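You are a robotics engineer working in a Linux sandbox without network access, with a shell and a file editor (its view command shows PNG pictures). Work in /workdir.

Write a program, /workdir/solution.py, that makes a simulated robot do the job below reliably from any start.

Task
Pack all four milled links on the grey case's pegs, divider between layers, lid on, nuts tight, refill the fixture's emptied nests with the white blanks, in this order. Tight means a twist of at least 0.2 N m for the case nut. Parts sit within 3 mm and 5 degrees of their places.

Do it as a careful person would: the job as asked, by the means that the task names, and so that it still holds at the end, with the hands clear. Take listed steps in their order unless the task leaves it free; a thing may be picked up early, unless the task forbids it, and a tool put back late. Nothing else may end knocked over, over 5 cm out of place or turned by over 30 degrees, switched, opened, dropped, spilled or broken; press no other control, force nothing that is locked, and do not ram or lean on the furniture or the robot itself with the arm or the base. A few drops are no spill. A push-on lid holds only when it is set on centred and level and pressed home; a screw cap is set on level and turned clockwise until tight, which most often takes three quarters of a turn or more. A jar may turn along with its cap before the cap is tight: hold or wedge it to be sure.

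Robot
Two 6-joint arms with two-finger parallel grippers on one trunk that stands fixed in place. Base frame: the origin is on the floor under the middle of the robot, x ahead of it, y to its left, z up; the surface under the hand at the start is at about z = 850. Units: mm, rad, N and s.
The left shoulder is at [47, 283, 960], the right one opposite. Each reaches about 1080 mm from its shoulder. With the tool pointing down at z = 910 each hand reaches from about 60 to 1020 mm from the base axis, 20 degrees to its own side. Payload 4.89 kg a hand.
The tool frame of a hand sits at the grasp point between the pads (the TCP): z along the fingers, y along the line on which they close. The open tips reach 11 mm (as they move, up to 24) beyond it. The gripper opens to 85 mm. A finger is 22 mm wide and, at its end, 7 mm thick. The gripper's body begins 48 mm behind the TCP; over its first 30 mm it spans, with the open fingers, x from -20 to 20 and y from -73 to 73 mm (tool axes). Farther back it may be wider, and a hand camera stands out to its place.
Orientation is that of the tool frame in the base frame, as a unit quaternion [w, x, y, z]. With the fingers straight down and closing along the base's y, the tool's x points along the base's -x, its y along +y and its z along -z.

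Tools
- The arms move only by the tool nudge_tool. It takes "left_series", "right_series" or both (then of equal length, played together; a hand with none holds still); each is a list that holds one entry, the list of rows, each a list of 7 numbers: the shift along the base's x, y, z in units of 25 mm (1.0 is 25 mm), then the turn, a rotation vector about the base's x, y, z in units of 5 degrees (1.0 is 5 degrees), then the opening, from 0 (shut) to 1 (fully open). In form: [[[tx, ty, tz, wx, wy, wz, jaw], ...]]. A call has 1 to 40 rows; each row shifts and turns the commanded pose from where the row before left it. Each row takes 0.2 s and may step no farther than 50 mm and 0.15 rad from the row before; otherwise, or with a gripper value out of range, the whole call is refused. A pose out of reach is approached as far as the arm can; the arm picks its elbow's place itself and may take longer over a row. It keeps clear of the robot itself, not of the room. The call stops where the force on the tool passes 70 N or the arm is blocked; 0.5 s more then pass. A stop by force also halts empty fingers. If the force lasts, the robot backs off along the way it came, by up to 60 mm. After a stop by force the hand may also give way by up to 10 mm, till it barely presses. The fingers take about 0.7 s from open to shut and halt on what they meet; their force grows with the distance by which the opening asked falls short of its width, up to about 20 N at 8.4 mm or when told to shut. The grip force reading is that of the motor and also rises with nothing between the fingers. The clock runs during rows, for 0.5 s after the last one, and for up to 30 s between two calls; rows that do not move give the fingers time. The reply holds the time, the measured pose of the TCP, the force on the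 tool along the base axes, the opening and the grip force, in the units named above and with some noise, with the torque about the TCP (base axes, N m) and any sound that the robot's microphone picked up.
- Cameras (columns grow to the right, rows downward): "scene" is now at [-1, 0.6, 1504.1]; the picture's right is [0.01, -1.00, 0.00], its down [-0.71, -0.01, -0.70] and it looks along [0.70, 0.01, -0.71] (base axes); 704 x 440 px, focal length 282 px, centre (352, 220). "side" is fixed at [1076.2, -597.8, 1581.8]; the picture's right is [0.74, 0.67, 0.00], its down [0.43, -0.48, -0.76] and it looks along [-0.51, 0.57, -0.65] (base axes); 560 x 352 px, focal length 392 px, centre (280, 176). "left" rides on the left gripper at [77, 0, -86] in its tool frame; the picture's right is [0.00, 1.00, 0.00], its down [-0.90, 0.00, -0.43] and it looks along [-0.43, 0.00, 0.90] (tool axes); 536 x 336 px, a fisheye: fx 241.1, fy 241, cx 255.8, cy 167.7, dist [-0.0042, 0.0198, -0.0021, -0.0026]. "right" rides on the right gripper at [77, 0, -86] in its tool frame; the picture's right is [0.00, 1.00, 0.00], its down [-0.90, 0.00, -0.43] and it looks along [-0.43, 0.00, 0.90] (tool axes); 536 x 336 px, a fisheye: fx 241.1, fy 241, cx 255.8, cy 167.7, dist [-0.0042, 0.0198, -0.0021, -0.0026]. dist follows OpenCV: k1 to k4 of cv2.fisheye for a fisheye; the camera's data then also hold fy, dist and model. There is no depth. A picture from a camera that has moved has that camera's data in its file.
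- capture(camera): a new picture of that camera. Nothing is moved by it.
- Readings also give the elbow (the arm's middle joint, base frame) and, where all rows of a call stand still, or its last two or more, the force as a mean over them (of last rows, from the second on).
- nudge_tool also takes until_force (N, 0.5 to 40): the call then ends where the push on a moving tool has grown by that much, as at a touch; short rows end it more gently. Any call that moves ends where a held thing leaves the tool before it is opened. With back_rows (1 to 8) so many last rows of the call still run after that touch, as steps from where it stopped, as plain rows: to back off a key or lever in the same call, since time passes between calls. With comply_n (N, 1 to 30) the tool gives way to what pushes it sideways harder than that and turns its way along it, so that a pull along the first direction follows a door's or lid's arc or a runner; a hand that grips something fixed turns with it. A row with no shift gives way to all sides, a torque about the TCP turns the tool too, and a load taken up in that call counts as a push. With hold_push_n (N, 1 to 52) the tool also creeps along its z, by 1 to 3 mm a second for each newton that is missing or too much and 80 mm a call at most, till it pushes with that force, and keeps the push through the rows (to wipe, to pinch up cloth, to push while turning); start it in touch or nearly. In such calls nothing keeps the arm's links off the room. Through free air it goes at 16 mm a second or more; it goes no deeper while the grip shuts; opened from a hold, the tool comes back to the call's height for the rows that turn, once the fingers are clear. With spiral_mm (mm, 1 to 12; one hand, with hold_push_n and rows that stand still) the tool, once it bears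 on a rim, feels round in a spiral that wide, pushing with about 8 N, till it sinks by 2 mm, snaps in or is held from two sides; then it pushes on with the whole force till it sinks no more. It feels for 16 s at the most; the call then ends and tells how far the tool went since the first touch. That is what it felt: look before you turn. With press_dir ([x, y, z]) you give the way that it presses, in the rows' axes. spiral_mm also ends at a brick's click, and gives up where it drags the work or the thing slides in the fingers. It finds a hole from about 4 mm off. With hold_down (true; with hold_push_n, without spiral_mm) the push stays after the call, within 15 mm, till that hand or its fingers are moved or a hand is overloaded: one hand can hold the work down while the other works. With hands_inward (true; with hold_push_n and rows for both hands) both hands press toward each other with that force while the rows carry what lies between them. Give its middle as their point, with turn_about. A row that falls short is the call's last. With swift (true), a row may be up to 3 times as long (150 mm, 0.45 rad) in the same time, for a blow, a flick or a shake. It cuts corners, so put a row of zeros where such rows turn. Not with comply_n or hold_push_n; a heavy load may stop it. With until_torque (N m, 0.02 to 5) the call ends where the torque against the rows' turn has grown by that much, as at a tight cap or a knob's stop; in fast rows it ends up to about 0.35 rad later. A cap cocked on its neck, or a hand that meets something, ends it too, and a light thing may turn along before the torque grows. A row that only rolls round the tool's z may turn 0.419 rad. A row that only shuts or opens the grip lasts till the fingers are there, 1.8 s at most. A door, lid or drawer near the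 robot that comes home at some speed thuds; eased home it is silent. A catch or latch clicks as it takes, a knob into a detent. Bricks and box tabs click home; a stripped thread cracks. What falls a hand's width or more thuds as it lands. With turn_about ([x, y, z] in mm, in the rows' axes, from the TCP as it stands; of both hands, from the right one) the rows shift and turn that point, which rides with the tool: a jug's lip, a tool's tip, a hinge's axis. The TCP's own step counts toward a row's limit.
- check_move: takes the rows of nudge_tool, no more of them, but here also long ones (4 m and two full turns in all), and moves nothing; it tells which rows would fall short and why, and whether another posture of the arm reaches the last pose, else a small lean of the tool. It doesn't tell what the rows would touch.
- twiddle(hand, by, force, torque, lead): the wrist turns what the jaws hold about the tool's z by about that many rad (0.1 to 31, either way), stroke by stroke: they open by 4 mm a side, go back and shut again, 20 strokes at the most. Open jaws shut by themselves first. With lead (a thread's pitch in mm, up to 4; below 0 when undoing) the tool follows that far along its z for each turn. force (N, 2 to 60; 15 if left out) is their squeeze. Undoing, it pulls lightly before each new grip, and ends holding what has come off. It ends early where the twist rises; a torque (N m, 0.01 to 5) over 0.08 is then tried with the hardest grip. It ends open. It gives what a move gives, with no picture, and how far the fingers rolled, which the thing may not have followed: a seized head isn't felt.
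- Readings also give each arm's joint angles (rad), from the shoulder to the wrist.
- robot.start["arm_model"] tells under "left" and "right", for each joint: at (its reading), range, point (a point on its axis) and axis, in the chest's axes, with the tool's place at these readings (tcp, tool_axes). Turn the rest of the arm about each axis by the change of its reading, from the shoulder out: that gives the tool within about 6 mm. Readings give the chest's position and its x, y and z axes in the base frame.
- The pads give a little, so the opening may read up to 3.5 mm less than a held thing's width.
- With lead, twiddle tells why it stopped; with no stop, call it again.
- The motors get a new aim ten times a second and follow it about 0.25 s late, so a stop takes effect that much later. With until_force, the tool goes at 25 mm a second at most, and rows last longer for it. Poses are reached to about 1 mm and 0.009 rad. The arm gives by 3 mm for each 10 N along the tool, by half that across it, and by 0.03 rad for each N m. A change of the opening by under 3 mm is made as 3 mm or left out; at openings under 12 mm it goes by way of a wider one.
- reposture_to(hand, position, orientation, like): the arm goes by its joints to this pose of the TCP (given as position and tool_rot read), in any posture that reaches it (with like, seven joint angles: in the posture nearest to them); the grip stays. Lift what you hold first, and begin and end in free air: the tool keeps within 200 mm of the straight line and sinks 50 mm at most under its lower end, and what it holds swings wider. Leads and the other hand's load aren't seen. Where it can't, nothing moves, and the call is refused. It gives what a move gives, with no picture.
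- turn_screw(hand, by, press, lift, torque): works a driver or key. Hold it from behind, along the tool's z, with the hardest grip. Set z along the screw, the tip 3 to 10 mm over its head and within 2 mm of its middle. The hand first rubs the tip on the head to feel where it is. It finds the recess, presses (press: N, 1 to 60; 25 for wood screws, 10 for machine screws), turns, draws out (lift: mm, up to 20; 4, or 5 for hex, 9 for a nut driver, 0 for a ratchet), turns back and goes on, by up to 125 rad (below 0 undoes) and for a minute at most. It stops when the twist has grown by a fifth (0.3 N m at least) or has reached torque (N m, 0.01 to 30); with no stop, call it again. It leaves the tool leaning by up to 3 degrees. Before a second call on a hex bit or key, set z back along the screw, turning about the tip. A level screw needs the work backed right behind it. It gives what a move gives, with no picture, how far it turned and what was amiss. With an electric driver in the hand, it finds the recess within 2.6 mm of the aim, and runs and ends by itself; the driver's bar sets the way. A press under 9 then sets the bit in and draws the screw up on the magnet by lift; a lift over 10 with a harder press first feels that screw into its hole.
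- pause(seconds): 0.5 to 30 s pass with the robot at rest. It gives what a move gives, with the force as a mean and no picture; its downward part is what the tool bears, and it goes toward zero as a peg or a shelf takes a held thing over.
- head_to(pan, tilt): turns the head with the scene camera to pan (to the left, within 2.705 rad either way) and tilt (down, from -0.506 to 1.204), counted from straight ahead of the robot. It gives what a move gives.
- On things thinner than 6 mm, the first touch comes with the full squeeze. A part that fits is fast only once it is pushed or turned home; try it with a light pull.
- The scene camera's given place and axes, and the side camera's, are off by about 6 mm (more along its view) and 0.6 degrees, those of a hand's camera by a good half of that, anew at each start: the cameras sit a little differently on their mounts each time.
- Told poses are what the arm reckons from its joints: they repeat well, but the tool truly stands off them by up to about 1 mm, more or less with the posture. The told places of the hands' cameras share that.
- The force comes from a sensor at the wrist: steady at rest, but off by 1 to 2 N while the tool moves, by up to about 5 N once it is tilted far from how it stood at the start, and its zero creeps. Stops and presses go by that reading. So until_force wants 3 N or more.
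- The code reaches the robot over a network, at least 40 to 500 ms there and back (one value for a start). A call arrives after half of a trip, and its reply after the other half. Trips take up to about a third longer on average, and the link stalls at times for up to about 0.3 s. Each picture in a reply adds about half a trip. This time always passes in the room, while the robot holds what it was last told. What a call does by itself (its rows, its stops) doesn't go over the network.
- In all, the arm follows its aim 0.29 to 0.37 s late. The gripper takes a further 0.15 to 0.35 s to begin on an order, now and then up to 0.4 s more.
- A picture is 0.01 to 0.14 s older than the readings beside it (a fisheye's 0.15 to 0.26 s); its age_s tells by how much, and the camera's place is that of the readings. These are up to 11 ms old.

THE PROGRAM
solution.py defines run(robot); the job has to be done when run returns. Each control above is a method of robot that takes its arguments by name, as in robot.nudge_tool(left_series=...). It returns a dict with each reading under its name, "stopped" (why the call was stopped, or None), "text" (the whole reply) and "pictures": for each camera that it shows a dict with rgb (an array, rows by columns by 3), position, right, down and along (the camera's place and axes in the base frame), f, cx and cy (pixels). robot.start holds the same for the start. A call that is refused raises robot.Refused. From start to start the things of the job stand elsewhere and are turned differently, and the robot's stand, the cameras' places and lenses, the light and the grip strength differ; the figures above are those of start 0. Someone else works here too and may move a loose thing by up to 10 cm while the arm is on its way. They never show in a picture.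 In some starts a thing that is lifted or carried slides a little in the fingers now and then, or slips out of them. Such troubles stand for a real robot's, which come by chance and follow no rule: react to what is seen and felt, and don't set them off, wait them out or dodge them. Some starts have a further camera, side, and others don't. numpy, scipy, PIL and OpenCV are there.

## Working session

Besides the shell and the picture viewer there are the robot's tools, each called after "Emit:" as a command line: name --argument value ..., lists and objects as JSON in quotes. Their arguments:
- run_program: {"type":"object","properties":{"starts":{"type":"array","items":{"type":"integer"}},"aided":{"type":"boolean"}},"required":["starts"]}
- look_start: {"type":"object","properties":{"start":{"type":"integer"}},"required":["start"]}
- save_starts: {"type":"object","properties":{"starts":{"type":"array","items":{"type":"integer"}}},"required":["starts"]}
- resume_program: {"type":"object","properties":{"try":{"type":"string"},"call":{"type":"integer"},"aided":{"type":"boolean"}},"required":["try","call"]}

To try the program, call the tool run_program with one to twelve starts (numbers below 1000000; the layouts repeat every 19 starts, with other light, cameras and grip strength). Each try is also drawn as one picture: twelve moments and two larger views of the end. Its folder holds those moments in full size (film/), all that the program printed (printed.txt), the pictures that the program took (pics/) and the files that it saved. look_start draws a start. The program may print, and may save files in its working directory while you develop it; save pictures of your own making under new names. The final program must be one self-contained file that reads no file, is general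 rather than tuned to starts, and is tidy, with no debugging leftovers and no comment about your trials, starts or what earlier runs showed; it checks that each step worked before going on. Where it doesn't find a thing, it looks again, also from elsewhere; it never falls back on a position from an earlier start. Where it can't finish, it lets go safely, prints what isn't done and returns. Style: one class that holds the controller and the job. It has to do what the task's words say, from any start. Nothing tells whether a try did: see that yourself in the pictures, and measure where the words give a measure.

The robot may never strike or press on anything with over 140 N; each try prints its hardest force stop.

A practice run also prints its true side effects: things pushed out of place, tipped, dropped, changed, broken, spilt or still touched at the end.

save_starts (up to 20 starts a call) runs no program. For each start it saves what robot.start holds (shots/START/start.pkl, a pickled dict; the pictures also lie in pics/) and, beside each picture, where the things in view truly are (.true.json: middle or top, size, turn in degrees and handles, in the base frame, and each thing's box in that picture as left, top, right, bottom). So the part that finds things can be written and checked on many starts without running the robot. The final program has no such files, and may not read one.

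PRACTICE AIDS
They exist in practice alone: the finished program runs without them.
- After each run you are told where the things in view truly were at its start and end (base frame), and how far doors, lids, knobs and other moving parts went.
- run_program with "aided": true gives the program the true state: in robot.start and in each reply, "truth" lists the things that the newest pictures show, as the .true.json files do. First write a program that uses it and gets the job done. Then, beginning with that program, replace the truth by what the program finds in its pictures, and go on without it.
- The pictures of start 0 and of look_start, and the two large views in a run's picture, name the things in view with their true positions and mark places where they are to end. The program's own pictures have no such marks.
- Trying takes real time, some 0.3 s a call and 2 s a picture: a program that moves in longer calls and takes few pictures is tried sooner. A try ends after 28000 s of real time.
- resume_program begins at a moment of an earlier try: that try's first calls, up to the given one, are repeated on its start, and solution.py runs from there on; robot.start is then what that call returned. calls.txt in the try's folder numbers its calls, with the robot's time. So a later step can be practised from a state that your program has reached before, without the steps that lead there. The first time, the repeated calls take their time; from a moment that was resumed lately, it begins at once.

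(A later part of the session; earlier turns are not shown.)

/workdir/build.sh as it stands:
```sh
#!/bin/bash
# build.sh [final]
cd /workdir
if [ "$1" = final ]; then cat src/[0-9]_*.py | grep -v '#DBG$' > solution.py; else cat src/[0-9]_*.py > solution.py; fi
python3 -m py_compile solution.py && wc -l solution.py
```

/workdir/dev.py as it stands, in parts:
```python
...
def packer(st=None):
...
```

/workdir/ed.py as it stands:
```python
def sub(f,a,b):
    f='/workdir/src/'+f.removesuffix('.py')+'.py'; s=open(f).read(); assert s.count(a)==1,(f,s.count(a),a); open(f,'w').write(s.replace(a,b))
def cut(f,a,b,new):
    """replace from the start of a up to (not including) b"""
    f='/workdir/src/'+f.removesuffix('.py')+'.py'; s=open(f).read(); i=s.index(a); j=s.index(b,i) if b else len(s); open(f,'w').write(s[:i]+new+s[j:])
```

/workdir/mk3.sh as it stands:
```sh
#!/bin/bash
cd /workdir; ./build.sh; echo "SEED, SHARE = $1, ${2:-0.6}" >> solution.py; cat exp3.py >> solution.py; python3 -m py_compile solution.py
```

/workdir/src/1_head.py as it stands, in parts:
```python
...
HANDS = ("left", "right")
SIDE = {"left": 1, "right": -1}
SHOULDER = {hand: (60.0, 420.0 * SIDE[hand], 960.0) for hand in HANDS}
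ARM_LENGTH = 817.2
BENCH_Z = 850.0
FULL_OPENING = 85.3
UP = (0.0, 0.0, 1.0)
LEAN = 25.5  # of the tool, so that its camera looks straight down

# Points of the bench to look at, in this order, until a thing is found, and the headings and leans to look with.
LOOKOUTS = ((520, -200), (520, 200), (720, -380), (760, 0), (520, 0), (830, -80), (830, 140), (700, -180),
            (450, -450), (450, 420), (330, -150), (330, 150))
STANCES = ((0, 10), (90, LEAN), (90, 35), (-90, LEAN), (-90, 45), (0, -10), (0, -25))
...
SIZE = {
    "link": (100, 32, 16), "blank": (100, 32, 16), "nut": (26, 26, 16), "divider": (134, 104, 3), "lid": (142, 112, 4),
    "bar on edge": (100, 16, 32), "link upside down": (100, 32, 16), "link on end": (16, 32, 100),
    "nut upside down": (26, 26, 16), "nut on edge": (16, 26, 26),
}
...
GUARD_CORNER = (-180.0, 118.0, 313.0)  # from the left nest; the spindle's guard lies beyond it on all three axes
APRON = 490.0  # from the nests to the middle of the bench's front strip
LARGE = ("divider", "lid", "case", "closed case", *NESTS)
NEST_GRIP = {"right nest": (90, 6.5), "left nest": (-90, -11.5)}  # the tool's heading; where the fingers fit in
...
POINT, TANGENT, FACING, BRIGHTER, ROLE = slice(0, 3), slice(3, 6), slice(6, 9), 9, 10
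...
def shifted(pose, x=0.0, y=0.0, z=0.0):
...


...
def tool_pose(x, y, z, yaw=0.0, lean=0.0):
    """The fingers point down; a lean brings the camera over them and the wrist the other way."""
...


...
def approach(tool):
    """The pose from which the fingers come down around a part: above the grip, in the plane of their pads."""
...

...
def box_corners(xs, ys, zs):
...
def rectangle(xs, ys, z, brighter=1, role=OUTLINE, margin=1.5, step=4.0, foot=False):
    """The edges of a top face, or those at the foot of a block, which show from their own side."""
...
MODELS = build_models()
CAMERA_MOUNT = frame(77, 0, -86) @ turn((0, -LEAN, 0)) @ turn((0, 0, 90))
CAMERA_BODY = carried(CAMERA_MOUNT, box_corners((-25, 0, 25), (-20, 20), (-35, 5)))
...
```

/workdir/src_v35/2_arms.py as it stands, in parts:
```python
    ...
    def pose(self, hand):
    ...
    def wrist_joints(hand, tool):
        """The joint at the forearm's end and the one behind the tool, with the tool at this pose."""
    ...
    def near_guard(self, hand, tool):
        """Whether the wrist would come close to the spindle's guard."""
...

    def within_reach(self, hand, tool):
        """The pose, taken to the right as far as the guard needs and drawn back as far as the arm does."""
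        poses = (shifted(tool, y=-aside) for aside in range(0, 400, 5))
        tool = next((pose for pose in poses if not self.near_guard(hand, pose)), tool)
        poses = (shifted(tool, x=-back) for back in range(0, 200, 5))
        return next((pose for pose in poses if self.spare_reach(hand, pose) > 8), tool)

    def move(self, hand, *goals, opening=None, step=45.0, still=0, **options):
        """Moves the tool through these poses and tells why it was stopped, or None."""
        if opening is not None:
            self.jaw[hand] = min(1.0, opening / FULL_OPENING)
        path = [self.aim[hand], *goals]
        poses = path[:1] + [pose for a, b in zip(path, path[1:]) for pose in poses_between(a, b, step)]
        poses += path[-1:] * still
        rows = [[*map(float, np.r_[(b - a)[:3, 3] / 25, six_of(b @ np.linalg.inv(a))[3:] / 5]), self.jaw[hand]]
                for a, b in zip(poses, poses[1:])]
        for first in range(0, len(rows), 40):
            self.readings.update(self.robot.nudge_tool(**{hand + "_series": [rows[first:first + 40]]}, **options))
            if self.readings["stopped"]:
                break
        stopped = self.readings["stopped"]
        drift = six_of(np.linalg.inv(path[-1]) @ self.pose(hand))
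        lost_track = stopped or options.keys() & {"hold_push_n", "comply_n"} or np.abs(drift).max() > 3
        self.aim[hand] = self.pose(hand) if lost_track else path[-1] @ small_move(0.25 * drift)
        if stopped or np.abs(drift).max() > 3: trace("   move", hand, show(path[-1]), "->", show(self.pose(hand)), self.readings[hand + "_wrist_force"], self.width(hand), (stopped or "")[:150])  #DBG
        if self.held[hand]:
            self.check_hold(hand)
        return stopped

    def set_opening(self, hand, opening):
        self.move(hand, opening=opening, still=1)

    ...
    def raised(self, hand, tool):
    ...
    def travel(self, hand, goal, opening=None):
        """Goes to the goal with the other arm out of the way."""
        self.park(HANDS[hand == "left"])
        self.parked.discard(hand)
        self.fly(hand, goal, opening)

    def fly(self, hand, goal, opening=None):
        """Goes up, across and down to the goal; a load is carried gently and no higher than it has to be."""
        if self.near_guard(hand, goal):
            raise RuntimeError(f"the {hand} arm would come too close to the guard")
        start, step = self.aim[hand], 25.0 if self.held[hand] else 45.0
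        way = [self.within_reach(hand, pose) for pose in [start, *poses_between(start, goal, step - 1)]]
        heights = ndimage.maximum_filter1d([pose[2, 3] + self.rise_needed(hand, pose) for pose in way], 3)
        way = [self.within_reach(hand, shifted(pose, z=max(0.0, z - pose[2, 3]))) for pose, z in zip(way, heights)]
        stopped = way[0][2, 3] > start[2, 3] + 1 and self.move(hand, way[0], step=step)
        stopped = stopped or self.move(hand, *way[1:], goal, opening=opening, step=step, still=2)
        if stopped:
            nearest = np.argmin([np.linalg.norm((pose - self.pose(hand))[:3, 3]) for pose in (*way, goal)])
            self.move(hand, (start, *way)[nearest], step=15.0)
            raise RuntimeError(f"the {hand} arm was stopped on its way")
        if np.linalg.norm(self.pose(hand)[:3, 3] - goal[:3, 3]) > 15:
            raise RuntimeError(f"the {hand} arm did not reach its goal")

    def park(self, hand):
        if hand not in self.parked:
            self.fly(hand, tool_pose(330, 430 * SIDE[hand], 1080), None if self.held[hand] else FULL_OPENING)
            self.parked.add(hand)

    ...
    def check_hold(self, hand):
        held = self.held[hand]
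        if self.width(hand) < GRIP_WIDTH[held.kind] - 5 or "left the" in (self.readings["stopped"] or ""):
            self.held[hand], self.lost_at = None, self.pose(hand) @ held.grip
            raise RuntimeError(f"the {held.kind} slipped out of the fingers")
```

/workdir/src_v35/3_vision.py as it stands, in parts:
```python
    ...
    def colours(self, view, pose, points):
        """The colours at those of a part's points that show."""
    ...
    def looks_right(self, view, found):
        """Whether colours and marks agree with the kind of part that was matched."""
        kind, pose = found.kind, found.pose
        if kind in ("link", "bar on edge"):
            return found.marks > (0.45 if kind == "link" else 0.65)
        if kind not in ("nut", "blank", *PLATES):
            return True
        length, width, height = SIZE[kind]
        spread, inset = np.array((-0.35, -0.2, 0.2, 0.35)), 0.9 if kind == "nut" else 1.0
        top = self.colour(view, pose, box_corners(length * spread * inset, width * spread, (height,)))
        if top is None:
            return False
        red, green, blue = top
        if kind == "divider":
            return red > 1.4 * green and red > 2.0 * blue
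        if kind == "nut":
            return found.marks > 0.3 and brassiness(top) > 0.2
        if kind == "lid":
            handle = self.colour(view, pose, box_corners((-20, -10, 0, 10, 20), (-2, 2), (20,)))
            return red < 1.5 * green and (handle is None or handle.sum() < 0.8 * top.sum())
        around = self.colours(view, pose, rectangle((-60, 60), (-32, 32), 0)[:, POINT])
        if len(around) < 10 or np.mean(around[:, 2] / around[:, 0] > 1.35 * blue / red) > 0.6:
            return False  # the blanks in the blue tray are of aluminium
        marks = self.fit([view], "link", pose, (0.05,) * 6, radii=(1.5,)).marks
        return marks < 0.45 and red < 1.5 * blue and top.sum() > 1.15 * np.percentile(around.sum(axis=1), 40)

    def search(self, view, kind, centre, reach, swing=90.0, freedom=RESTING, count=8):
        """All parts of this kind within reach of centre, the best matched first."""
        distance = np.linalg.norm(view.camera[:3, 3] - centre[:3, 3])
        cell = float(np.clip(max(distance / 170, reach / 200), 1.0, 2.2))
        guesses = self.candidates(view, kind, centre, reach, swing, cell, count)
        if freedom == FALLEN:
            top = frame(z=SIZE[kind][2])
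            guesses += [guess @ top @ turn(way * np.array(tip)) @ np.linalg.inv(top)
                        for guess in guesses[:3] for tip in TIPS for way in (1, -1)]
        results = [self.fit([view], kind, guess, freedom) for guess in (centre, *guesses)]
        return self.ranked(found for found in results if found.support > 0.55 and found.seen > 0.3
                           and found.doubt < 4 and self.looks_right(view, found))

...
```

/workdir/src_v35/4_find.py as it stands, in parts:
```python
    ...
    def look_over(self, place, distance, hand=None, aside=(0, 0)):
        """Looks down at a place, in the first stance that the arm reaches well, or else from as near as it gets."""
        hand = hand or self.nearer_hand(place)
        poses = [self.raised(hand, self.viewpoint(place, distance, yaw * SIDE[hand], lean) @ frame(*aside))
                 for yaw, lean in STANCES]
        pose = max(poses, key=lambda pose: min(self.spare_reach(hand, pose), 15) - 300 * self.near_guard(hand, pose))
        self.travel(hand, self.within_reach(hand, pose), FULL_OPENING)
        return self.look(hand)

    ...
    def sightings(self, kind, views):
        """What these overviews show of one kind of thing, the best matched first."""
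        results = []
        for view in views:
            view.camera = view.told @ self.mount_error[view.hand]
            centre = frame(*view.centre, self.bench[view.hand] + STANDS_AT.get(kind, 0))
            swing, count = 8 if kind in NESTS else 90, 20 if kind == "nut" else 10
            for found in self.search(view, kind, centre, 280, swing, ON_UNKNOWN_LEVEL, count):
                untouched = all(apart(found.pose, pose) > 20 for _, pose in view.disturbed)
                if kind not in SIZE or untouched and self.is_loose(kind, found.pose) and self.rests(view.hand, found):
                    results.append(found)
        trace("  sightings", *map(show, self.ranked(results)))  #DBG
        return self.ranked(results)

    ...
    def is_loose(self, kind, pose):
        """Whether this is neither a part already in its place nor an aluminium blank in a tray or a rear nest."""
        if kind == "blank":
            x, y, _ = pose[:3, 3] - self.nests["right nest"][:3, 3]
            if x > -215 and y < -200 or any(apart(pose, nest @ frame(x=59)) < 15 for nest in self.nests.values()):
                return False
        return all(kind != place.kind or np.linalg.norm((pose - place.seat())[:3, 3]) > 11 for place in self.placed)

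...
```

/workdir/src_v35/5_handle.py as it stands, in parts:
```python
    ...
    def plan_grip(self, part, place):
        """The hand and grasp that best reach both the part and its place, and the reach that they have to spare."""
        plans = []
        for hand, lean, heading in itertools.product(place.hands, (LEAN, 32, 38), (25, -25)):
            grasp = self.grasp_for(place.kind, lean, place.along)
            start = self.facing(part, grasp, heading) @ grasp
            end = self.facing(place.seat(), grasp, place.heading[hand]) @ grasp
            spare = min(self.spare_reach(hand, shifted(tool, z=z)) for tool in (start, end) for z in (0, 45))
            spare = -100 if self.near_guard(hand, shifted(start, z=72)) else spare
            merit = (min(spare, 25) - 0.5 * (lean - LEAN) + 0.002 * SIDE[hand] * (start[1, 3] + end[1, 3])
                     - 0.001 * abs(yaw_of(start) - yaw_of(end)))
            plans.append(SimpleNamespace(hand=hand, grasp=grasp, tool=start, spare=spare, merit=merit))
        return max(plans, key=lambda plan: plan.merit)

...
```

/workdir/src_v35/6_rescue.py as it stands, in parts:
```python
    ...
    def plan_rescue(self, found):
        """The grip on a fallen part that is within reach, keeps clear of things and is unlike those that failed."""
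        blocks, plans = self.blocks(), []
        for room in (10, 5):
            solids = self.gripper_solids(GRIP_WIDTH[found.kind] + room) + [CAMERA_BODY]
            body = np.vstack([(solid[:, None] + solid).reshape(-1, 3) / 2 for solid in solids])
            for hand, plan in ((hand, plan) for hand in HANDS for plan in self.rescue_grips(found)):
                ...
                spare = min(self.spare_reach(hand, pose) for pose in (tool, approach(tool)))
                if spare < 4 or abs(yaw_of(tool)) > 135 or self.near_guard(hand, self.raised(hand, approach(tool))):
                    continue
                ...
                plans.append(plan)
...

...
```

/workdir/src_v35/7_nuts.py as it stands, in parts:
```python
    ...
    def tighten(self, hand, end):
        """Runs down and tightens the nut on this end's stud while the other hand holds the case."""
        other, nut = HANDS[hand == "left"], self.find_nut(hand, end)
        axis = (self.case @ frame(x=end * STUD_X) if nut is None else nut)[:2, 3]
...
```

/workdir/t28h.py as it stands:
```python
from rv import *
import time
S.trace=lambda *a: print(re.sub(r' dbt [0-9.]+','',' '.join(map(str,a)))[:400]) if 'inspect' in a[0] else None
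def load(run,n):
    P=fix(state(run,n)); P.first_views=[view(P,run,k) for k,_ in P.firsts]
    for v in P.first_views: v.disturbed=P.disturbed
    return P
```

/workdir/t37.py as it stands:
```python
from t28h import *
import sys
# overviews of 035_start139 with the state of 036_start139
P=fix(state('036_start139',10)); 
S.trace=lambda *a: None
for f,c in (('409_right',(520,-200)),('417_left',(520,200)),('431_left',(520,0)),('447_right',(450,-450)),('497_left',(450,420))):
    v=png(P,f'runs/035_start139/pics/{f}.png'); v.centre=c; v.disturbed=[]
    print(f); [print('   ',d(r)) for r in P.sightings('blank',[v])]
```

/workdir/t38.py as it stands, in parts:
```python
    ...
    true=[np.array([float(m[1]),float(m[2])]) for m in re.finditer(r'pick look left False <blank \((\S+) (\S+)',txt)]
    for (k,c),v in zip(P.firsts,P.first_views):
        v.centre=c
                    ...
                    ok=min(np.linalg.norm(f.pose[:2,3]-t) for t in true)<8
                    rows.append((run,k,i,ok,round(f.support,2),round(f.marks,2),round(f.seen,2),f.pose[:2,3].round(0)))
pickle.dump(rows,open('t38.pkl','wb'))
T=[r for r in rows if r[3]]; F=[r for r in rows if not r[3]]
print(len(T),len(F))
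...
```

```bash
cd /workdir && sed -i "s/^    for (k,c),v in zip/    if len(true)<2: continue\n    for (k,c),v in zip/" t38.py && time python3 t38.py
```

```text
64 324
true rank [28 25  3  1  1  0  1  0  1  0  0  0  0  0  0  0  0  0  1  1  0  0  0  0  0  0  1  0  1]
true marks [0.45 0.56 0.71 0.85 1.   1.  ]
false marks [0.25 0.4  0.5  0.67 0.77 1.  ]
F ('026_start108', 1, 12, np.False_, np.float64(0.69), np.float64(0.55), np.float64(1.0), array([ 498., -314.]))
F ('026_start108', 1, 16, np.False_, np.float64(0.64), np.float64(0.55), np.float64(1.0), array([ 519., -342.]))
F ('026_start108', 1, 27, np.False_, np.float64(0.64), np.float64(0.5), np.float64(0.95), array([ 663., -219.]))
F ('026_start108', 16, 26, np.False_, np.float64(0.82), np.float64(0.55), np.float64(1.0), array([ 555., -195.]))
F ('026_start108', 16, 28, np.False_, np.float64(0.67), np.float64(0.5), np.float64(1.0), array([771., -18.]))
F ('026_start109', 1, 2, np.False_, np.float64(0.75), np.float64(0.5), np.float64(1.0), array([ 559., -163.]))
F ('026_start109', 1, 17, np.False_, np.float64(0.68), np.float64(0.45), np.float64(1.0), array([ 565., -199.]))
F ('026_start109', 1, 29, np.False_, np.float64(0.74), np.float64(0.5), np.float64(1.0), array([ 560., -162.]))
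F ('026_start109', 2, 8, np.False_, np.float64(0.69), np.float64(0.41), np.float64(0.95), array([518., 318.]))
F ('026_start109', 15, 27, np.False_, np.float64(0.64), np.float64(0.5), np.float64(1.0), array([ 572., -205.]))
F ('026_start109', 15, 28, np.False_, np.float64(0.63), np.float64(0.45), np.float64(1.0), array([ 567., -167.]))
F ('026_start109', 16, 16, np.False_, np.float64(0.77), np.float64(0.45), np.float64(1.0), array([822., 110.]))
F ('026_start109', 16, 19, np.False_, np.float64(0.56), np.float64(0.5), np.float64(1.0), array([829., 112.]))
F ('026_start110', 1, 3, np.False_, np.float64(0.65), np.float64(0.75), np.float64(1.0), array([ 704., -129.]))
F ('026_start110', 1, 4, np.False_, np.float64(0.63), np.float64(0.7), np.float64(1.0), array([ 474., -274.]))
F ('026_start110', 1, 6, np.False_, np.float64(0.72), np.float64(0.67), np.float64(0.98), array([ 714., -220.]))
F ('026_start110', 1, 8, np.False_, np.float64(0.6), np.float64(0.55), np.float64(1.0), array([ 472., -241.]))
F ('026_start110', 1, 19, np.False_, np.float64(0.57), np.float64(0.45), np.float64(1.0), array([ 718., -129.]))
F ('026_start110', 1, 20, np.False_, np.float64(0.62), np.float64(0.55), np.float64(1.0), array([ 401., -282.]))
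F ('026_start110', 1, 21, np.False_, np.float64(0.6), np.float64(0.5), np.float64(1.0), array([ 398., -246.]))
F ('026_start110', 1, 23, np.False_, np.float64(0.57), np.float64(0.58), np.float64(0.88), array([ 673., -218.]))
F ('026_start110', 2, 23, np.False_, np.float64(0.56), np.float64(0.65), np.float64(1.0), array([538., 171.]))
F ('026_start110', 16, 5, np.False_, np.float64(0.87), np.float64(0.5), np.float64(0.99), array([ 728., -233.]))
F ('026_start111', 16, 22, np.False_, np.float64(0.6), np.float64(0.5), np.float64(1.0), array([ 528., -205.]))
F ('026_start111', 16, 24, np.False_, np.float64(0.62), np.float64(0.55), np.float64(1.0), array([ 519., -239.]))
F ('026_start112', 1, 13, np.False_, np.float64(0.67), np.float64(0.82), np.float64(0.87), array([ 563., -282.]))
F ('026_start112', 1, 24, np.False_, np.float64(0.57), np.float64(0.5), np.float64(1.0), array([ 495., -331.]))
F ('026_start112', 1, 25, np.False_, np.float64(0.6), np.float64(0.55), np.float64(1.0), array([ 489., -296.]))
F ('026_start112', 2, 24, np.False_, np.float64(0.63), np.float64(0.5), np.float64(0.87), array([669., 279.]))
F ('026_start112', 15, 22, np.False_, np.float64(0.68), np.float64(0.55), np.float64(1.0), array([ 578., -325.]))
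F ('026_start112', 16, 13, np.False_, np.float64(0.59), np.float64(0.45), np.float64(0.99), array([ 727., -177.]))
F ('026_start112', 16, 19, np.False_, np.float64(0.6), np.float64(0.45), np.float64(0.99), array([ 727., -177.]))
F ('026_start112', 16, 27, np.False_, np.float64(0.83), np.float64(0.5), np.float64(0.98), array([ 728., -155.]))
F ('026_start113', 1, 12, np.False_, np.float64(0.91), np.float64(1.0), np.float64(0.39), array([ 722., -164.]))
F ('026_start113', 1, 22, np.False_, np.float64(0.68), np.float64(0.9), np.float64(0.71), array([ 610., -294.]))
F ('026_start113', 1, 23, np.False_, np.float64(0.98), np.float64(0.93), np.float64(0.56), array([ 300., -256.]))
F ('026_start113', 1, 25, np.False_, np.float64(0.94), np.float64(0.8), np.float64(0.56), array([ 301., -262.]))
F ('026_start113', 1, 26, np.False_, np.float64(0.83), np.float64(0.57), np.float64(0.55), array([ 301., -235.]))
F ('026_start113', 2, 7, np.False_, np.float64(0.64), np.float64(0.55), np.float64(1.0), array([606., 139.]))
F ('026_start113', 2, 12, np.False_, np.float64(0.64), np.float64(0.55), np.float64(1.0), array([606., 139.]))
F ('026_start113', 2, 13, np.False_, np.float64(0.58), np.float64(0.75), np.float64(1.0), array([335.,   0.]))
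F ('026_start113', 2, 17, np.False_, np.float64(0.6), np.float64(0.5), np.float64(1.0), array([334.,  10.]))
F ('026_start113', 2, 18, np.False_, np.float64(0.61), np.float64(0.45), np.float64(1.0), array([333.,  14.]))
F ('026_start113', 2, 19, np.False_, np.float64(0.68), np.float64(0.55), np.float64(1.0), array([638., 251.]))
F ('026_start113', 2, 20, np.False_, np.float64(0.57), np.float64(0.6), np.float64(1.0), array([331., -11.]))
F ('026_start113', 2, 23, np.False_, np.float64(0.84), np.float64(0.67), np.float64(0.6), array([300., 237.]))
F ('026_start113', 15, 23, np.False_, np.float64(0.73), np.float64(0.5), np.float64(1.0), array([ 619., -338.]))
F ('026_start113', 16, 3, np.False_, np.float64(0.86), np.float64(0.55), np.float64(1.0), array([ 844., -151.]))
F ('026_start113', 16, 15, np.False_, np.float64(0.74), np.float64(0.5), np.float64(1.0), array([ 782., -183.]))
F ('026_start114', 1, 22, np.False_, np.float64(0.7), np.float64(0.5), np.float64(1.0), array([ 483., -167.]))
F ('026_start114', 16, 22, np.False_, np.float64(0.83), np.float64(0.6), np.float64(1.0), array([769., 111.]))
F ('026_start114', 16, 25, np.False_, np.float64(0.56), np.float64(0.45), np.float64(1.0), array([ 495., -161.]))
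F ('026_start115', 1, 8, np.False_, np.float64(0.86), np.float64(0.9), np.float64(0.82), array([ 593., -274.]))
F ('026_start115', 1, 18, np.False_, np.float64(0.63), np.float64(0.45), np.float64(1.0), array([ 517., -273.]))
F ('026_start115', 1, 19, np.False_, np.float64(0.63), np.float64(0.45), np.float64(1.0), array([ 516., -308.]))
F ('026_start115', 15, 25, np.False_, np.float64(0.68), np.float64(0.5), np.float64(1.0), array([ 600., -280.]))
F ('026_start116', 1, 23, np.False_, np.float64(0.74), np.float64(0.6), np.float64(1.0), array([ 542., -233.]))
F ('026_start116', 1, 27, np.False_, np.float64(0.68), np.float64(0.55), np.float64(1.0), array([ 539., -269.]))
F ('026_start116', 2, 3, np.False_, np.float64(0.69), np.float64(0.5), np.float64(1.0), array([517., 263.]))
F ('026_start116', 16, 23, np.False_, np.float64(0.6), np.float64(0.5), np.float64(1.0), array([ 555., -226.]))
F ('026_start117', 1, 18, np.False_, np.float64(0.61), np.float64(0.45), np.float64(1.0), array([ 544., -328.]))
F ('026_start117', 1, 20, np.False_, np.float64(0.63), np.float64(0.55), np.float64(1.0), array([ 552., -292.]))
F ('026_start117', 1, 22, np.False_, np.float64(0.64), np.float64(0.5), np.float64(1.0), array([ 332., -363.]))
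F ('026_start117', 1, 24, np.False_, np.float64(0.61), np.float64(0.45), np.float64(1.0), array([ 333., -345.]))
F ('026_start117', 1, 26, np.False_, np.float64(0.86), np.float64(0.61), np.float64(0.6), array([ 300., -261.]))
F ('026_start117', 1, 29, np.False_, np.float64(0.84), np.float64(0.72), np.float64(0.6), array([ 298., -233.]))
F ('026_start117', 2, 11, np.False_, np.float64(0.88), np.float64(0.72), np.float64(0.6), array([299., 232.]))
F ('026_start117', 2, 12, np.False_, np.float64(0.62), np.float64(0.8), np.float64(1.0), array([334.,  -7.]))
F ('026_start117', 2, 13, np.False_, np.float64(0.67), np.float64(0.75), np.float64(1.0), array([334.,   2.]))
F ('026_start117', 2, 24, np.False_, np.float64(0.81), np.float64(0.67), np.float64(0.63), array([301., 253.]))
F ('026_start117', 16, 26, np.False_, np.float64(0.79), np.float64(0.5), np.float64(1.0), array([ 794., -188.]))
F ('026_start119', 1, 19, np.False_, np.float64(0.77), np.float64(1.0), np.float64(0.82), array([ 569., -286.]))
F ('026_start119', 1, 20, np.False_, np.float64(0.57), np.float64(0.45), np.float64(1.0), array([ 497., -328.]))
F ('026_start119', 1, 26, np.False_, np.float64(0.67), np.float64(1.0), np.float64(0.39), array([ 640., -130.]))
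F ('026_start119', 1, 27, np.False_, np.float64(0.6), np.float64(0.55), np.float64(1.0), array([ 494., -293.]))
F ('026_start119', 16, 23, np.False_, np.float64(0.61), np.float64(0.6), np.float64(1.0), array([ 898., -133.]))
F ('027_start118', 1, 13, np.False_, np.float64(0.62), np.float64(0.7), np.float64(1.0), array([ 517., -162.]))
F ('027_start118', 15, 20, np.False_, np.float64(0.57), np.float64(0.45), np.float64(1.0), array([ 531., -204.]))
F ('027_start120', 1, 13, np.False_, np.float64(0.57), np.float64(0.55), np.float64(1.0), array([ 567., -158.]))
F ('027_start120', 1, 18, np.False_, np.float64(0.61), np.float64(0.6), np.float64(1.0), array([ 567., -194.]))
F ('027_start120', 2, 2, np.False_, np.float64(0.9), np.float64(0.75), np.float64(0.73), array([597., 298.]))
F ('027_start120', 2, 22, np.False_, np.float64(0.64), np.float64(0.5), np.float64(1.0), array([335.,  10.]))
F ('027_start120', 15, 25, np.False_, np.float64(0.64), np.float64(0.5), np.float64(1.0), array([ 651., -162.]))
F ('027_start120', 16, 5, np.False_, np.float64(0.61), np.float64(0.85), np.float64(0.88), array([796., -44.]))
F ('027_start121', 1, 27, np.False_, np.float64(0.65), np.float64(0.5), np.float64(1.0), array([ 451., -267.]))
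F ('027_start121', 2, 1, np.False_, np.float64(1.0), np.float64(1.0), np.float64(1.0), array([510., 254.]))
F ('027_start121', 2, 27, np.False_, np.float64(0.97), np.float64(1.0), np.float64(0.37), array([627., -72.]))
F ('027_start122', 1, 27, np.False_, np.float64(0.64), np.float64(0.65), np.float64(1.0), array([ 492., -320.]))
F ('027_start122', 2, 0, np.False_, np.float64(1.0), np.float64(1.0), np.float64(1.0), array([572., 139.]))
F ('027_start122', 2, 5, np.False_, np.float64(0.69), np.float64(0.45), np.float64(1.0), array([595., 136.]))
F ('027_start122', 16, 20, np.False_, np.float64(0.73), np.float64(0.45), np.float64(1.0), array([ 830., -137.]))
F ('027_start122', 16, 28, np.False_, np.float64(0.78), np.float64(0.5), np.float64(0.99), array([ 746., -188.]))
F ('027_start123', 1, 16, np.False_, np.float64(0.64), np.float64(0.5), np.float64(1.0), array([ 536., -233.]))
F ('027_start123', 1, 22, np.False_, np.float64(0.62), np.float64(0.5), np.float64(1.0), array([ 523., -267.]))
F ('027_start123', 2, 7, np.False_, np.float64(0.71), np.float64(0.45), np.float64(1.0), array([538., 269.]))
F ('027_start123', 2, 23, np.False_, np.float64(0.6), np.float64(0.5), np.float64(1.0), array([597., 204.]))
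F ('027_start123', 16, 25, np.False_, np.float64(0.67), np.float64(0.5), np.float64(1.0), array([ 551., -224.]))
F ('027_start124', 1, 7, np.False_, np.float64(0.57), np.float64(0.5), np.float64(1.0), array([ 513., -236.]))
F ('027_start124', 2, 2, np.False_, np.float64(0.76), np.float64(0.5), np.float64(1.0), array([513., 270.]))
F ('027_start124', 2, 3, np.False_, np.float64(0.75), np.float64(0.5), np.float64(1.0), array([513., 270.]))
F ('027_start124', 16, 27, np.False_, np.float64(0.7), np.float64(0.5), np.float64(1.0), array([767., 112.]))
F ('027_start125', 2, 2, np.False_, np.float64(0.74), np.float64(0.5), np.float64(1.0), array([512., 246.]))
F ('027_start125', 16, 18, np.False_, np.float64(0.82), np.float64(0.55), np.float64(1.0), array([769., 112.]))
F ('027_start125', 16, 24, np.False_, np.float64(0.57), np.float64(0.5), np.float64(1.0), array([ 542., -198.]))
F ('027_start126', 1, 26, np.False_, np.float64(0.67), np.float64(0.5), np.float64(1.0), array([ 516., -261.]))
F ('027_start126', 1, 29, np.False_, np.float64(0.6), np.float64(0.45), np.float64(1.0), array([ 509., -296.]))
F ('027_start127', 1, 4, np.False_, np.float64(0.68), np.float64(0.65), np.float64(1.0), array([ 498., -312.]))
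F ('027_start127', 1, 10, np.False_, np.float64(0.6), np.float64(0.5), np.float64(1.0), array([ 519., -341.]))
F ('027_start127', 1, 28, np.False_, np.float64(0.63), np.float64(0.55), np.float64(1.0), array([ 676., -128.]))
F ('027_start127', 2, 2, np.False_, np.float64(0.8), np.float64(0.5), np.float64(1.0), array([503., 102.]))
F ('027_start127', 2, 27, np.False_, np.float64(0.6), np.float64(0.9), np.float64(0.75), array([615., 447.]))
F ('027_start127', 16, 9, np.False_, np.float64(0.79), np.float64(0.55), np.float64(1.0), array([770., -74.]))
F ('027_start127', 16, 13, np.False_, np.float64(0.79), np.float64(0.55), np.float64(1.0), array([770., -74.]))
F ('027_start127', 16, 21, np.False_, np.float64(0.81), np.float64(0.5), np.float64(1.0), array([ 554., -190.]))
F ('027_start128', 1, 6, np.False_, np.float64(0.71), np.float64(0.55), np.float64(1.0), array([ 560., -164.]))
F ('027_start128', 1, 21, np.False_, np.float64(0.67), np.float64(0.45), np.float64(1.0), array([ 564., -201.]))
F ('027_start128', 15, 28, np.False_, np.float64(0.61), np.float64(0.5), np.float64(1.0), array([ 572., -208.]))
F ('027_start129', 1, 1, np.False_, np.float64(0.63), np.float64(0.75), np.float64(1.0), array([ 705., -129.]))
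F ('027_start129', 1, 4, np.False_, np.float64(0.58), np.float64(0.7), np.float64(1.0), array([ 475., -276.]))
F ('027_start129', 1, 5, np.False_, np.float64(0.64), np.float64(0.65), np.float64(1.0), array([ 473., -241.]))
F ('027_start129', 1, 10, np.False_, np.float64(0.62), np.float64(0.94), np.float64(0.98), array([ 704., -219.]))
F ('027_start129', 1, 14, np.False_, np.float64(0.62), np.float64(0.7), np.float64(1.0), array([ 704., -129.]))
F ('027_start129', 2, 18, np.False_, np.float64(0.57), np.float64(0.55), np.float64(1.0), array([539., 172.]))
F ('027_start129', 16, 4, np.False_, np.float64(0.85), np.float64(0.45), np.float64(0.98), array([ 729., -233.]))
F ('027_start129', 16, 16, np.False_, np.float64(0.57), np.float64(0.5), np.float64(1.0), array([ 488., -233.]))
F ('027_start129', 16, 20, np.False_, np.float64(0.61), np.float64(0.5), np.float64(1.0), array([ 488., -233.]))
F ('027_start130', 2, 2, np.False_, np.float64(0.8), np.float64(0.45), np.float64(1.0), array([466., 248.]))
F ('027_start130', 16, 26, np.False_, np.float64(0.6), np.float64(0.55), np.float64(1.0), array([ 530., -205.]))
F ('034_start10', 1, 16, np.False_, np.float64(0.67), np.float64(0.5), np.float64(1.0), array([ 512., -233.]))
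F ('034_start10', 2, 2, np.False_, np.float64(0.77), np.float64(0.5), np.float64(1.0), array([515., 272.]))
F ('034_start12', 1, 16, np.False_, np.float64(0.62), np.float64(0.5), np.float64(1.0), array([ 516., -260.]))
F ('034_start12', 1, 17, np.False_, np.float64(0.57), np.float64(0.45), np.float64(1.0), array([ 508., -296.]))
F ('034_start12', 1, 20, np.False_, np.float64(0.66), np.float64(0.9), np.float64(0.8), array([ 589., -274.]))
F ('034_start12', 25, 27, np.False_, np.float64(0.68), np.float64(0.5), np.float64(1.0), array([831., 385.]))
F ('034_start7', 1, 23, np.False_, np.float64(0.71), np.float64(0.55), np.float64(1.0), array([ 452., -268.]))
F ('034_start7', 1, 24, np.False_, np.float64(0.68), np.float64(0.5), np.float64(1.0), array([ 448., -231.]))
F ('034_start7', 16, 8, np.False_, np.float64(0.63), np.float64(0.65), np.float64(0.96), array([ 732., -151.]))
F ('034_start7', 16, 29, np.False_, np.float64(0.6), np.float64(0.59), np.float64(0.96), array([ 732., -152.]))
F ('036_start139', 1, 0, np.False_, np.float64(0.62), np.float64(0.6), np.float64(1.0), array([ 643., -159.]))
F ('036_start139', 1, 6, np.False_, np.float64(0.57), np.float64(0.55), np.float64(1.0), array([ 644., -185.]))
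F ('036_start139', 1, 9, np.False_, np.float64(0.63), np.float64(0.5), np.float64(1.0), array([ 568., -159.]))
F ('036_start139', 1, 13, np.False_, np.float64(0.58), np.float64(0.45), np.float64(1.0), array([ 569., -196.]))
F ('036_start139', 1, 27, np.False_, np.float64(0.88), np.float64(0.69), np.float64(0.57), array([ 300., -258.]))
F ('036_start139', 1, 29, np.False_, np.float64(0.87), np.float64(0.73), np.float64(0.56), array([ 301., -237.]))
F ('036_start139', 2, 8, np.False_, np.float64(0.6), np.float64(0.45), np.float64(1.0), array([335.,  -7.]))
F ('036_start139', 2, 10, np.False_, np.float64(0.84), np.float64(0.53), np.float64(0.58), array([301., 256.]))
F ('036_start139', 2, 11, np.False_, np.float64(0.84), np.float64(0.53), np.float64(0.58), array([302., 263.]))
F ('036_start139', 2, 14, np.False_, np.float64(0.57), np.float64(0.45), np.float64(1.0), array([335., -19.]))
F ('036_start139', 2, 17, np.False_, np.float64(0.9), np.float64(0.69), np.float64(0.57), array([302., 235.]))
F ('036_start139', 2, 18, np.False_, np.float64(0.83), np.float64(0.5), np.float64(0.57), array([301., 249.]))
F ('036_start139', 2, 23, np.False_, np.float64(0.87), np.float64(0.73), np.float64(0.56), array([301., 214.]))
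F ('036_start139', 15, 23, np.False_, np.float64(0.57), np.float64(0.5), np.float64(1.0), array([ 652., -201.]))
F ('036_start139', 15, 27, np.False_, np.float64(0.73), np.float64(0.55), np.float64(1.0), array([ 605., -336.]))
F ('036_start139', 16, 9, np.False_, np.float64(0.59), np.float64(0.6), np.float64(0.88), array([796., -45.]))
F ('036_start141', 1, 22, np.False_, np.float64(0.56), np.float64(0.5), np.float64(1.0), array([ 492., -319.]))
F ('036_start141', 1, 23, np.False_, np.float64(0.61), np.float64(0.5), np.float64(1.0), array([ 493., -283.]))
F ('036_start141', 1, 24, np.False_, np.float64(0.59), np.float64(0.77), np.float64(0.85), array([ 570., -286.]))
F ('036_start141', 16, 10, np.False_, np.float64(0.58), np.float64(0.45), np.float64(0.99), array([ 729., -183.]))
T ('026_start108', 16, 18, np.True_, np.float64(1.0), np.float64(1.0), np.float64(0.83), array([494.,  98.]))
T ('026_start119', 2, 6, np.True_, np.float64(0.82), np.float64(0.55), np.float64(1.0), array([556., 156.]))
T ('027_start118', 2, 19, np.True_, np.float64(1.0), np.float64(1.0), np.float64(0.44), array([562., 329.]))
T ('027_start118', 2, 28, np.True_, np.float64(1.0), np.float64(1.0), np.float64(0.44), array([562., 329.]))
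T ('027_start120', 2, 26, np.True_, np.float64(0.88), np.float64(0.7), np.float64(0.62), array([592., 377.]))
T ('027_start126', 2, 2, np.True_, np.float64(0.82), np.float64(0.45), np.float64(1.0), array([560., 203.]))
real	0m48.975s
user	0m48.788s
sys	0m0.212s
```

```bash
cd /workdir && cp src_v35/1_head.py src/1_head.py && python3 - <<'E'
s=open('t38.py').read()
s=s.replace("rows.append((run,k,i,ok,round(f.support,2),round(f.marks,2),round(f.seen,2),f.pose[:2,3].round(0)))",
"""sp=np.array((-.35,-.2,.2,.35)); tops=P.colours(v,f.pose,S.box_corners(100*sp,32*sp,(16,))).sum(axis=1); top=np.median(tops)
                    ring=P.colours(v,f.pose,S.rectangle((-60,60),(-32,32),0)[:,S.POINT]).sum(axis=1)
                    rows.append((run,k,i,bool(ok or f.support==1 and f.seen==1),round(float(f.support),2),round(float(f.seen),2),f.pose[:2,3].round(0).tolist(),round(float(np.mean(ring*1.15<top)),2),round(float(np.mean(ring*1.3<top)),2),round(float(top)),round(float(np.percentile(tops,15)/top),2)))""")
s=s[:s.index("T=[r for")]
open('t38.py','w').write(s)
E
python3 t38.py; python3 - <<'E'
import pickle,numpy as np
rows=pickle.load(open('/workdir/t38.pkl','rb'))
T=[r for r in rows if r[3]]; F=[r for r in rows if not r[3]]
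for j,n in ((7,'share1.15'),(8,'share1.3'),(9,'top'),(10,'even')):
    print(n,'T',np.percentile([r[j] for r in T],[0,2,5,10,50]).round(2),'F',np.percentile([r[j] for r in F],[10,50,75,90,95,100]).round(2))
for th in (0.5,0.6,0.7,0.8): print(th,sum(r[7]>th for r in T),len(T),sum(r[7]>th for r in F),len(F),'|',sum(r[8]>th for r in T),sum(r[8]>th for r in F))
for r in [r for r in F if r[8]>0.7][:25]: print(r)
E
```

```text
share1.15 T [0.87 0.87 0.9  0.94 1.  ] F [0.49 0.7  0.86 0.91 0.93 1.  ]
share1.3 T [0.84 0.84 0.86 0.92 1.  ] F [0.42 0.59 0.78 0.9  0.91 1.  ]
top T [406.  434.  448.5 471.  577.5] F [179.   427.5  525.75 609.9  679.75 752.  ]
even T [0.91 0.94 0.97 0.97 0.98] F [0.48 0.89 0.96 0.98 0.98 1.  ]
0.5 66 66 274 322 | 66 212
0.6 66 66 208 322 | 66 149
0.7 66 66 156 322 | 66 117
0.8 66 66 112 322 | 66 72
('026_start108', 2, 5, False, 0.65, 1.0, [515.0, 225.0], 0.92, 0.92, 473, 0.88)
('026_start108', 2, 11, False, 0.65, 1.0, [515.0, 225.0], 0.92, 0.92, 473, 0.88)
('026_start108', 2, 29, False, 0.65, 1.0, [515.0, 225.0], 0.92, 0.92, 473, 0.89)
('026_start108', 16, 9, False, 0.73, 1.0, [770.0, -70.0], 0.97, 0.84, 590, 0.83)
('026_start108', 16, 17, False, 0.73, 1.0, [770.0, -70.0], 0.97, 0.84, 590, 0.83)
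('026_start109', 1, 2, False, 0.75, 1.0, [559.0, -163.0], 0.83, 0.72, 531, 0.95)
('026_start109', 1, 17, False, 0.68, 1.0, [565.0, -199.0], 0.78, 0.74, 575, 0.89)
('026_start109', 1, 20, False, 0.61, 1.0, [597.0, -457.0], 0.91, 0.81, 461, 0.9)
('026_start109', 1, 29, False, 0.74, 1.0, [560.0, -162.0], 0.83, 0.72, 532, 0.95)
('026_start109', 2, 2, False, 0.7, 1.0, [524.0, 251.0], 0.91, 0.91, 526, 0.56)
('026_start109', 2, 8, False, 0.69, 0.95, [518.0, 318.0], 0.9, 0.9, 534, 0.23)
('026_start109', 2, 14, False, 0.68, 1.0, [481.0, 254.0], 0.91, 0.91, 527, 0.24)
('026_start109', 15, 27, False, 0.64, 1.0, [572.0, -205.0], 0.77, 0.72, 471, 0.96)
('026_start109', 16, 16, False, 0.77, 1.0, [822.0, 110.0], 0.75, 0.74, 656, 0.45)
('026_start109', 16, 19, False, 0.56, 1.0, [829.0, 112.0], 0.83, 0.78, 742, 0.58)
('026_start110', 1, 4, False, 0.63, 1.0, [474.0, -274.0], 0.88, 0.72, 431, 0.9)
('026_start110', 2, 23, False, 0.56, 1.0, [538.0, 171.0], 0.76, 0.76, 354, 0.37)
('026_start110', 2, 27, False, 0.61, 0.67, [253.0, -72.0], 0.87, 0.77, 384, 0.95)
('026_start112', 1, 13, False, 0.67, 0.87, [563.0, -282.0], 0.82, 0.78, 502, 0.98)
('026_start112', 2, 20, False, 0.56, 1.0, [538.0, 248.0], 0.91, 0.91, 525, 0.27)
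('026_start112', 2, 24, False, 0.63, 0.87, [669.0, 279.0], 0.81, 0.76, 152, 0.9)
('026_start113', 1, 16, False, 0.61, 1.0, [499.0, -202.0], 0.89, 0.78, 322, 0.78)
('026_start113', 1, 22, False, 0.68, 0.71, [610.0, -294.0], 0.82, 0.77, 502, 0.98)
('026_start113', 1, 23, False, 0.98, 0.56, [300.0, -256.0], 0.86, 0.86, 616, 0.59)
('026_start113', 1, 25, False, 0.94, 0.56, [301.0, -262.0], 1.0, 1.0, 682, 0.55)
```

```bash
cd /workdir && cat > e1.py <<'E'
from ed import *
# parked hand
sub('1_head','''ARM_LENGTH = 817.2
''','''PARKING = {hand: (330.0, 430.0 * SIDE[hand], 1080.0) for hand in HANDS}
OTHER = {"left": "right", "right": "left"}
ARM_LENGTH = 817.2
''')
sub('2_arms','''    def within_reach(self, hand, tool):
        """The pose, taken to the right as far as the guard needs and drawn back as far as the arm does."""
        poses = (shifted(tool, y=-aside) for aside in range(0, 400, 5))
''','''    def near_parking(self, hand, tool):
        """Whether hand or forearm would come close to where the other hand parks."""
        ends = np.vstack([self.wrist_joints(hand, tool), tool[:3, 3], (tool @ CAMERA_MOUNT)[:3, 3]])
        arm = np.linspace(ends, SHOULDER[hand], 12)
        return np.linalg.norm((arm - PARKING[OTHER[hand]])[..., :2], axis=-1).min() < 165

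    def barred(self, hand, tool):
        return self.near_guard(hand, tool) or self.near_parking(hand, tool)

    def within_reach(self, hand, tool):
        """The pose, taken aside as far as the other hand and the guard need and drawn back as far as the arm does."""
        poses = (shifted(tool, y=aside * SIDE[hand]) for aside in range(0, 600, 5))
        tool = next((pose for pose in poses if not self.near_parking(hand, pose)), tool)
        poses = (shifted(tool, y=-aside) for aside in range(0, 400, 5))
''')
sub('2_arms','''        if self.near_guard(hand, goal):
            raise RuntimeError(f"the {hand} arm would come too close to the guard")''','''        if self.barred(hand, goal):
            raise RuntimeError(f"the {hand} arm would come too close to the guard or the other hand")''')
sub('2_arms','self.park(HANDS[hand == "left"])','self.park(OTHER[hand])')
sub('2_arms','tool_pose(330, 430 * SIDE[hand], 1080)','tool_pose(*PARKING[hand])')
sub('7_nuts','other, nut = HANDS[hand == "left"],','other, nut = OTHER[hand],')
sub('4_find','300 * self.near_guard(hand, pose)','300 * self.barred(hand, pose)')
sub('5_handle','-100 if self.near_guard(hand,','-100 if self.barred(hand,')
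sub('6_rescue','or self.near_guard(hand, self.raised(hand, approach(tool)))','or self.barred(hand, self.raised(hand, approach(tool)))')
# late notice of a slip
sub('2_arms','''        if self.held[hand]:
            self.check_hold(hand)
        return stopped
''','''        if self.held[hand]:
            self.check_hold(hand)
        elif SLIPPED in (stopped or ""):  # late word of a slip that the opening has shown already
            return self.move(hand, *goals, step=step, still=still, **options)
        return stopped
''')
sub('2_arms','"left the" in (self.readings','SLIPPED in (self.readings')
sub('1_head','''UP = (0.0, 0.0, 1.0)
''','''SLIPPED = "left the tool"  # in the reason for a stop
UP = (0.0, 0.0, 1.0)
''')
# blanks
sub('1_head','''APRON = 490.0  # from the nests to the middle of the bench's front strip
''','''APRON, BENCH_FRONT = 490.0, 590.0  # from the nests to the middle of the bench's front strip, and to its edge
''')
sub('1_head','''(760, 0), (520, 0), (830, -80), (830, 140), (700, -180),
            (450, -450), (450, 420), (330, -150), (330, 150))''','''(760, 0), (520, 0), (480, 400), (830, -80), (830, 140),
            (700, -180), (450, -450), (330, -150), (330, 150))''')
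sub('4_find','''20 if kind == "nut" else 10
''','''30 if kind in ("nut", "blank") else 10
''')
sub('4_find','''                untouched = all(''','''                if kind == "blank" and not self.stands_out(view, found.pose):
                    continue
                untouched = all(''')
sub('3_vision','''    def search(self''','''    def stands_out(self, view, pose):
        """Whether the match of a white blank is brighter all over than most of what lies around it."""
        top = self.colours(view, pose, box_corners(np.linspace(-40, 40, 9), (-9, 0, 9), (SIZE["blank"][2],)))
        around = self.colours(view, pose, AROUND_BAR)
        return len(top) > 0 and np.percentile(top.sum(axis=1), 15) > 1.3 * np.percentile(around.sum(axis=1), 60)

    def search(self''')
sub('3_vision','''rectangle((-60, 60), (-32, 32), 0)[:, POINT])''','''AROUND_BAR)''')
sub('1_head','''CAMERA_MOUNT = ''','''AROUND_BAR = rectangle((-60, 60), (-32, 32), 0)[:, POINT]
CAMERA_MOUNT = ''')
sub('4_find','''        """Whether this is neither a part already in its place nor an aluminium blank in a tray or a rear nest."""
''','''        """Whether this is on the bench, and neither in its place nor an aluminium blank in a tray or a rear nest."""
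        if self.nests and (self.nests["right nest"] - pose)[0, 3] > BENCH_FRONT:
            return False
''')
E
python3 e1.py && ./build.sh && python3 t37.py && cat > t39.py <<'E'
from t28h import *
S.trace=lambda *a: None
nt=nf=0; miss=0; first=0; n=0
for run in [os.path.basename(r) for r in sorted(glob.glob('runs/027_*')+glob.glob('runs/026_*')+glob.glob('runs/036_*')+glob.glob('runs/034_*'))]:
    txt=open(f'runs/{run}/log.txt').read()
    true=[np.array([float(m[1]),float(m[2])]) for m in re.finditer(r'pick look left False <blank \((\S+) (\S+)',txt)]
    if len(true)<2: continue
    P=load(run,1)
    for (k,c),v in zip(P.firsts,P.first_views): v.centre=c
    R=P.sightings('blank',P.first_views)
    print(run,' '.join(('T' if min(np.linalg.norm(f.pose[:2,3]-t) for t in true)<8 else 'F(%d,%d)'%tuple(f.pose[:2,3]))+'%.2f'%f.support for f in R))
E
python3 t39.py
```

```text
1562 solution.py
409_right
417_left
    blank [598.2 377.9 848.7] yaw 2.38 tilt 0.00 sup 1.00 holes 0.00 seen 0.37 doubt 1.56
431_left
    blank [469.3 -33.8 847.7] yaw 34.23 tilt 0.00 sup 0.58 holes 0.00 seen 1.00 doubt 0.66
447_right
497_left
    blank [594.9 378.4 852.3] yaw 2.45 tilt 0.03 sup 1.00 holes 0.00 seen 1.00 doubt 0.84
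026_start108 T1.00 T1.00 F(498,-313)0.69 F(514,224)0.65
026_start109 T1.00 T1.00 F(559,-162)0.75 F(564,-198)0.68
026_start110 T1.00 T0.80 F(474,-273)0.63 F(400,-282)0.62 F(398,-245)0.60
026_start111 T1.00 T0.92 F(528,-205)0.60
026_start112 T1.00 T0.99 F(577,-324)0.68 F(563,-281)0.67
026_start113 T1.00 T0.85 F(722,-163)0.91 F(609,-294)0.68
026_start114 T1.00 T0.87 F(482,-167)0.70 F(502,243)0.62
026_start115 T1.00 T0.96 F(821,54)0.82 F(592,-273)0.86
026_start116 T1.00 T1.00 F(541,-232)0.74 F(516,263)0.69 F(538,-268)0.68
026_start117 T1.00 T1.00
026_start119 T1.00 T0.99 F(568,-286)0.77
027_start118 T1.00 T0.75 F(824,132)0.75 F(531,-204)0.57
027_start120 T1.00 T1.00 F(651,-162)0.64
027_start121 F(509,253)1.00 T0.86 F(626,-72)0.97
027_start122 F(572,139)1.00 T1.00 F(595,-460)0.67
027_start123 T1.00 T1.00 F(596,-456)0.68 F(550,-224)0.67 F(523,-267)0.62
027_start124 T1.00 T0.99 F(513,-235)0.57
027_start125 T1.00 T0.99 F(512,245)0.74 F(542,-198)0.57
027_start126 T1.00 T0.94 F(594,-455)0.69 F(592,193)0.57
027_start127 T1.00 T1.00 F(514,224)0.69 F(497,-312)0.68
027_start128 T1.00 T0.99 F(559,-164)0.71 F(564,-200)0.67
027_start129 T0.99 T0.81 F(475,-276)0.58
027_start130 T1.00 T0.96 F(529,-204)0.60
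034_start10 T1.00 T0.93 F(512,-233)0.67
034_start12 T1.00 T0.96 F(588,-274)0.66
034_start7 T1.00 T0.99
036_start139 T1.00 F(643,-158)0.62 F(652,-201)0.57
036_start141 T1.00 T1.00 F(569,-285)0.59
```

```bash
cd /workdir && cat > t40.py <<'E'
from t28h import *
P=packer()
def gap(hand,tool):
    ends=np.vstack([P.wrist_joints(hand,tool),tool[:3,3],(tool@S.CAMERA_MOUNT)[:3,3]])
    arm=np.linspace(ends,S.SHOULDER[hand],12)
    return np.linalg.norm((arm-S.PARKING[S.OTHER[hand]])[...,:2],axis=-1).min()
out=[]
for f in glob.glob('runs/02[4-9]_*/log.txt')+glob.glob('runs/03*/log.txt'):
    for m in re.finditer(r'(picture \d+|grip) (left|right)[a-z ]* \((\S+) (\S+) (\S+) y(\S+) t(\S+)\)',open(f).read()):
        v=list(map(float,m.groups()[2:])); out.append((round(gap(m[2],S.tool_pose(*v))),f[5:-8],m[1],m[2],v))
out.sort(); print(len(out)); [print(o) for o in out[:14]]
print('collision',gap('left',S.tool_pose(348,-341,965,-64,14)))
for y in (-150,-200,-250,-300):
    print(y,[round(gap('left',S.tool_pose(415,y,880,a,0))) for a in (0,30,-30,60,-60,90,-90)],[round(gap('left',S.tool_pose(415,y,880,a,25.5))) for a in (0,90,-90)])
E
python3 t40.py
```

```text
6176
(267, '028_start108', 'grip', 'left', [431.5, -163.9, 877.2, -0.0, 0.0])
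(268, '028_start108', 'picture 32', 'left', [432.0, -163.8, 949.5, -0.11, 0.26])
(268, '028_start108', 'picture 33', 'left', [431.3, -163.5, 906.9, -0.11, 0.36])
(271, '026_start110', 'picture 48', 'left', [549.4, -199.9, 947.4, -0.11, 0.32])
(273, '026_start110', 'grip', 'left', [550.4, -197.4, 877.9, -0.0, 0.0])
(273, '026_start110', 'picture 49', 'left', [549.9, -198.3, 908.1, -0.11, 0.32])
(274, '027_start129', 'grip', 'left', [551.3, -197.0, 877.1, -0.0, 0.0])
(274, '027_start129', 'picture 51', 'left', [550.2, -197.0, 948.6, -0.11, 0.11])
(274, '027_start129', 'picture 52', 'left', [551.1, -196.9, 906.6, -0.11, 0.11])
(284, '032_start7', 'picture 38', 'right', [317.0, 113.4, 950.8, -89.63, 25.24])
(285, '027_start118', 'picture 54', 'left', [637.5, -341.8, 939.0, 90.06, 25.58])
(285, '032_start7', 'grip', 'right', [317.7, 112.3, 877.4, -89.71, 25.49])
(285, '032_start7', 'picture 39', 'right', [318.3, 112.3, 908.9, -89.63, 25.24])
(293, '027_start118', 'picture 59', 'left', [637.7, -323.9, 939.3, 89.81, 25.48])
collision 56.83390185337717
-150 [280, 242, 293, 218, 293, 220, 293] [285, 262, 195]
-200 [230, 192, 245, 170, 245, 175, 245] [236, 215, 152]
-250 [180, 143, 199, 122, 199, 134, 199] [188, 170, 114]
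-300 [130, 93, 155, 79, 155, 100, 155] [140, 129, 89]
```

```bash
cd /workdir && ./mk3.sh 21 0.3
```

```text
1562 solution.py
```

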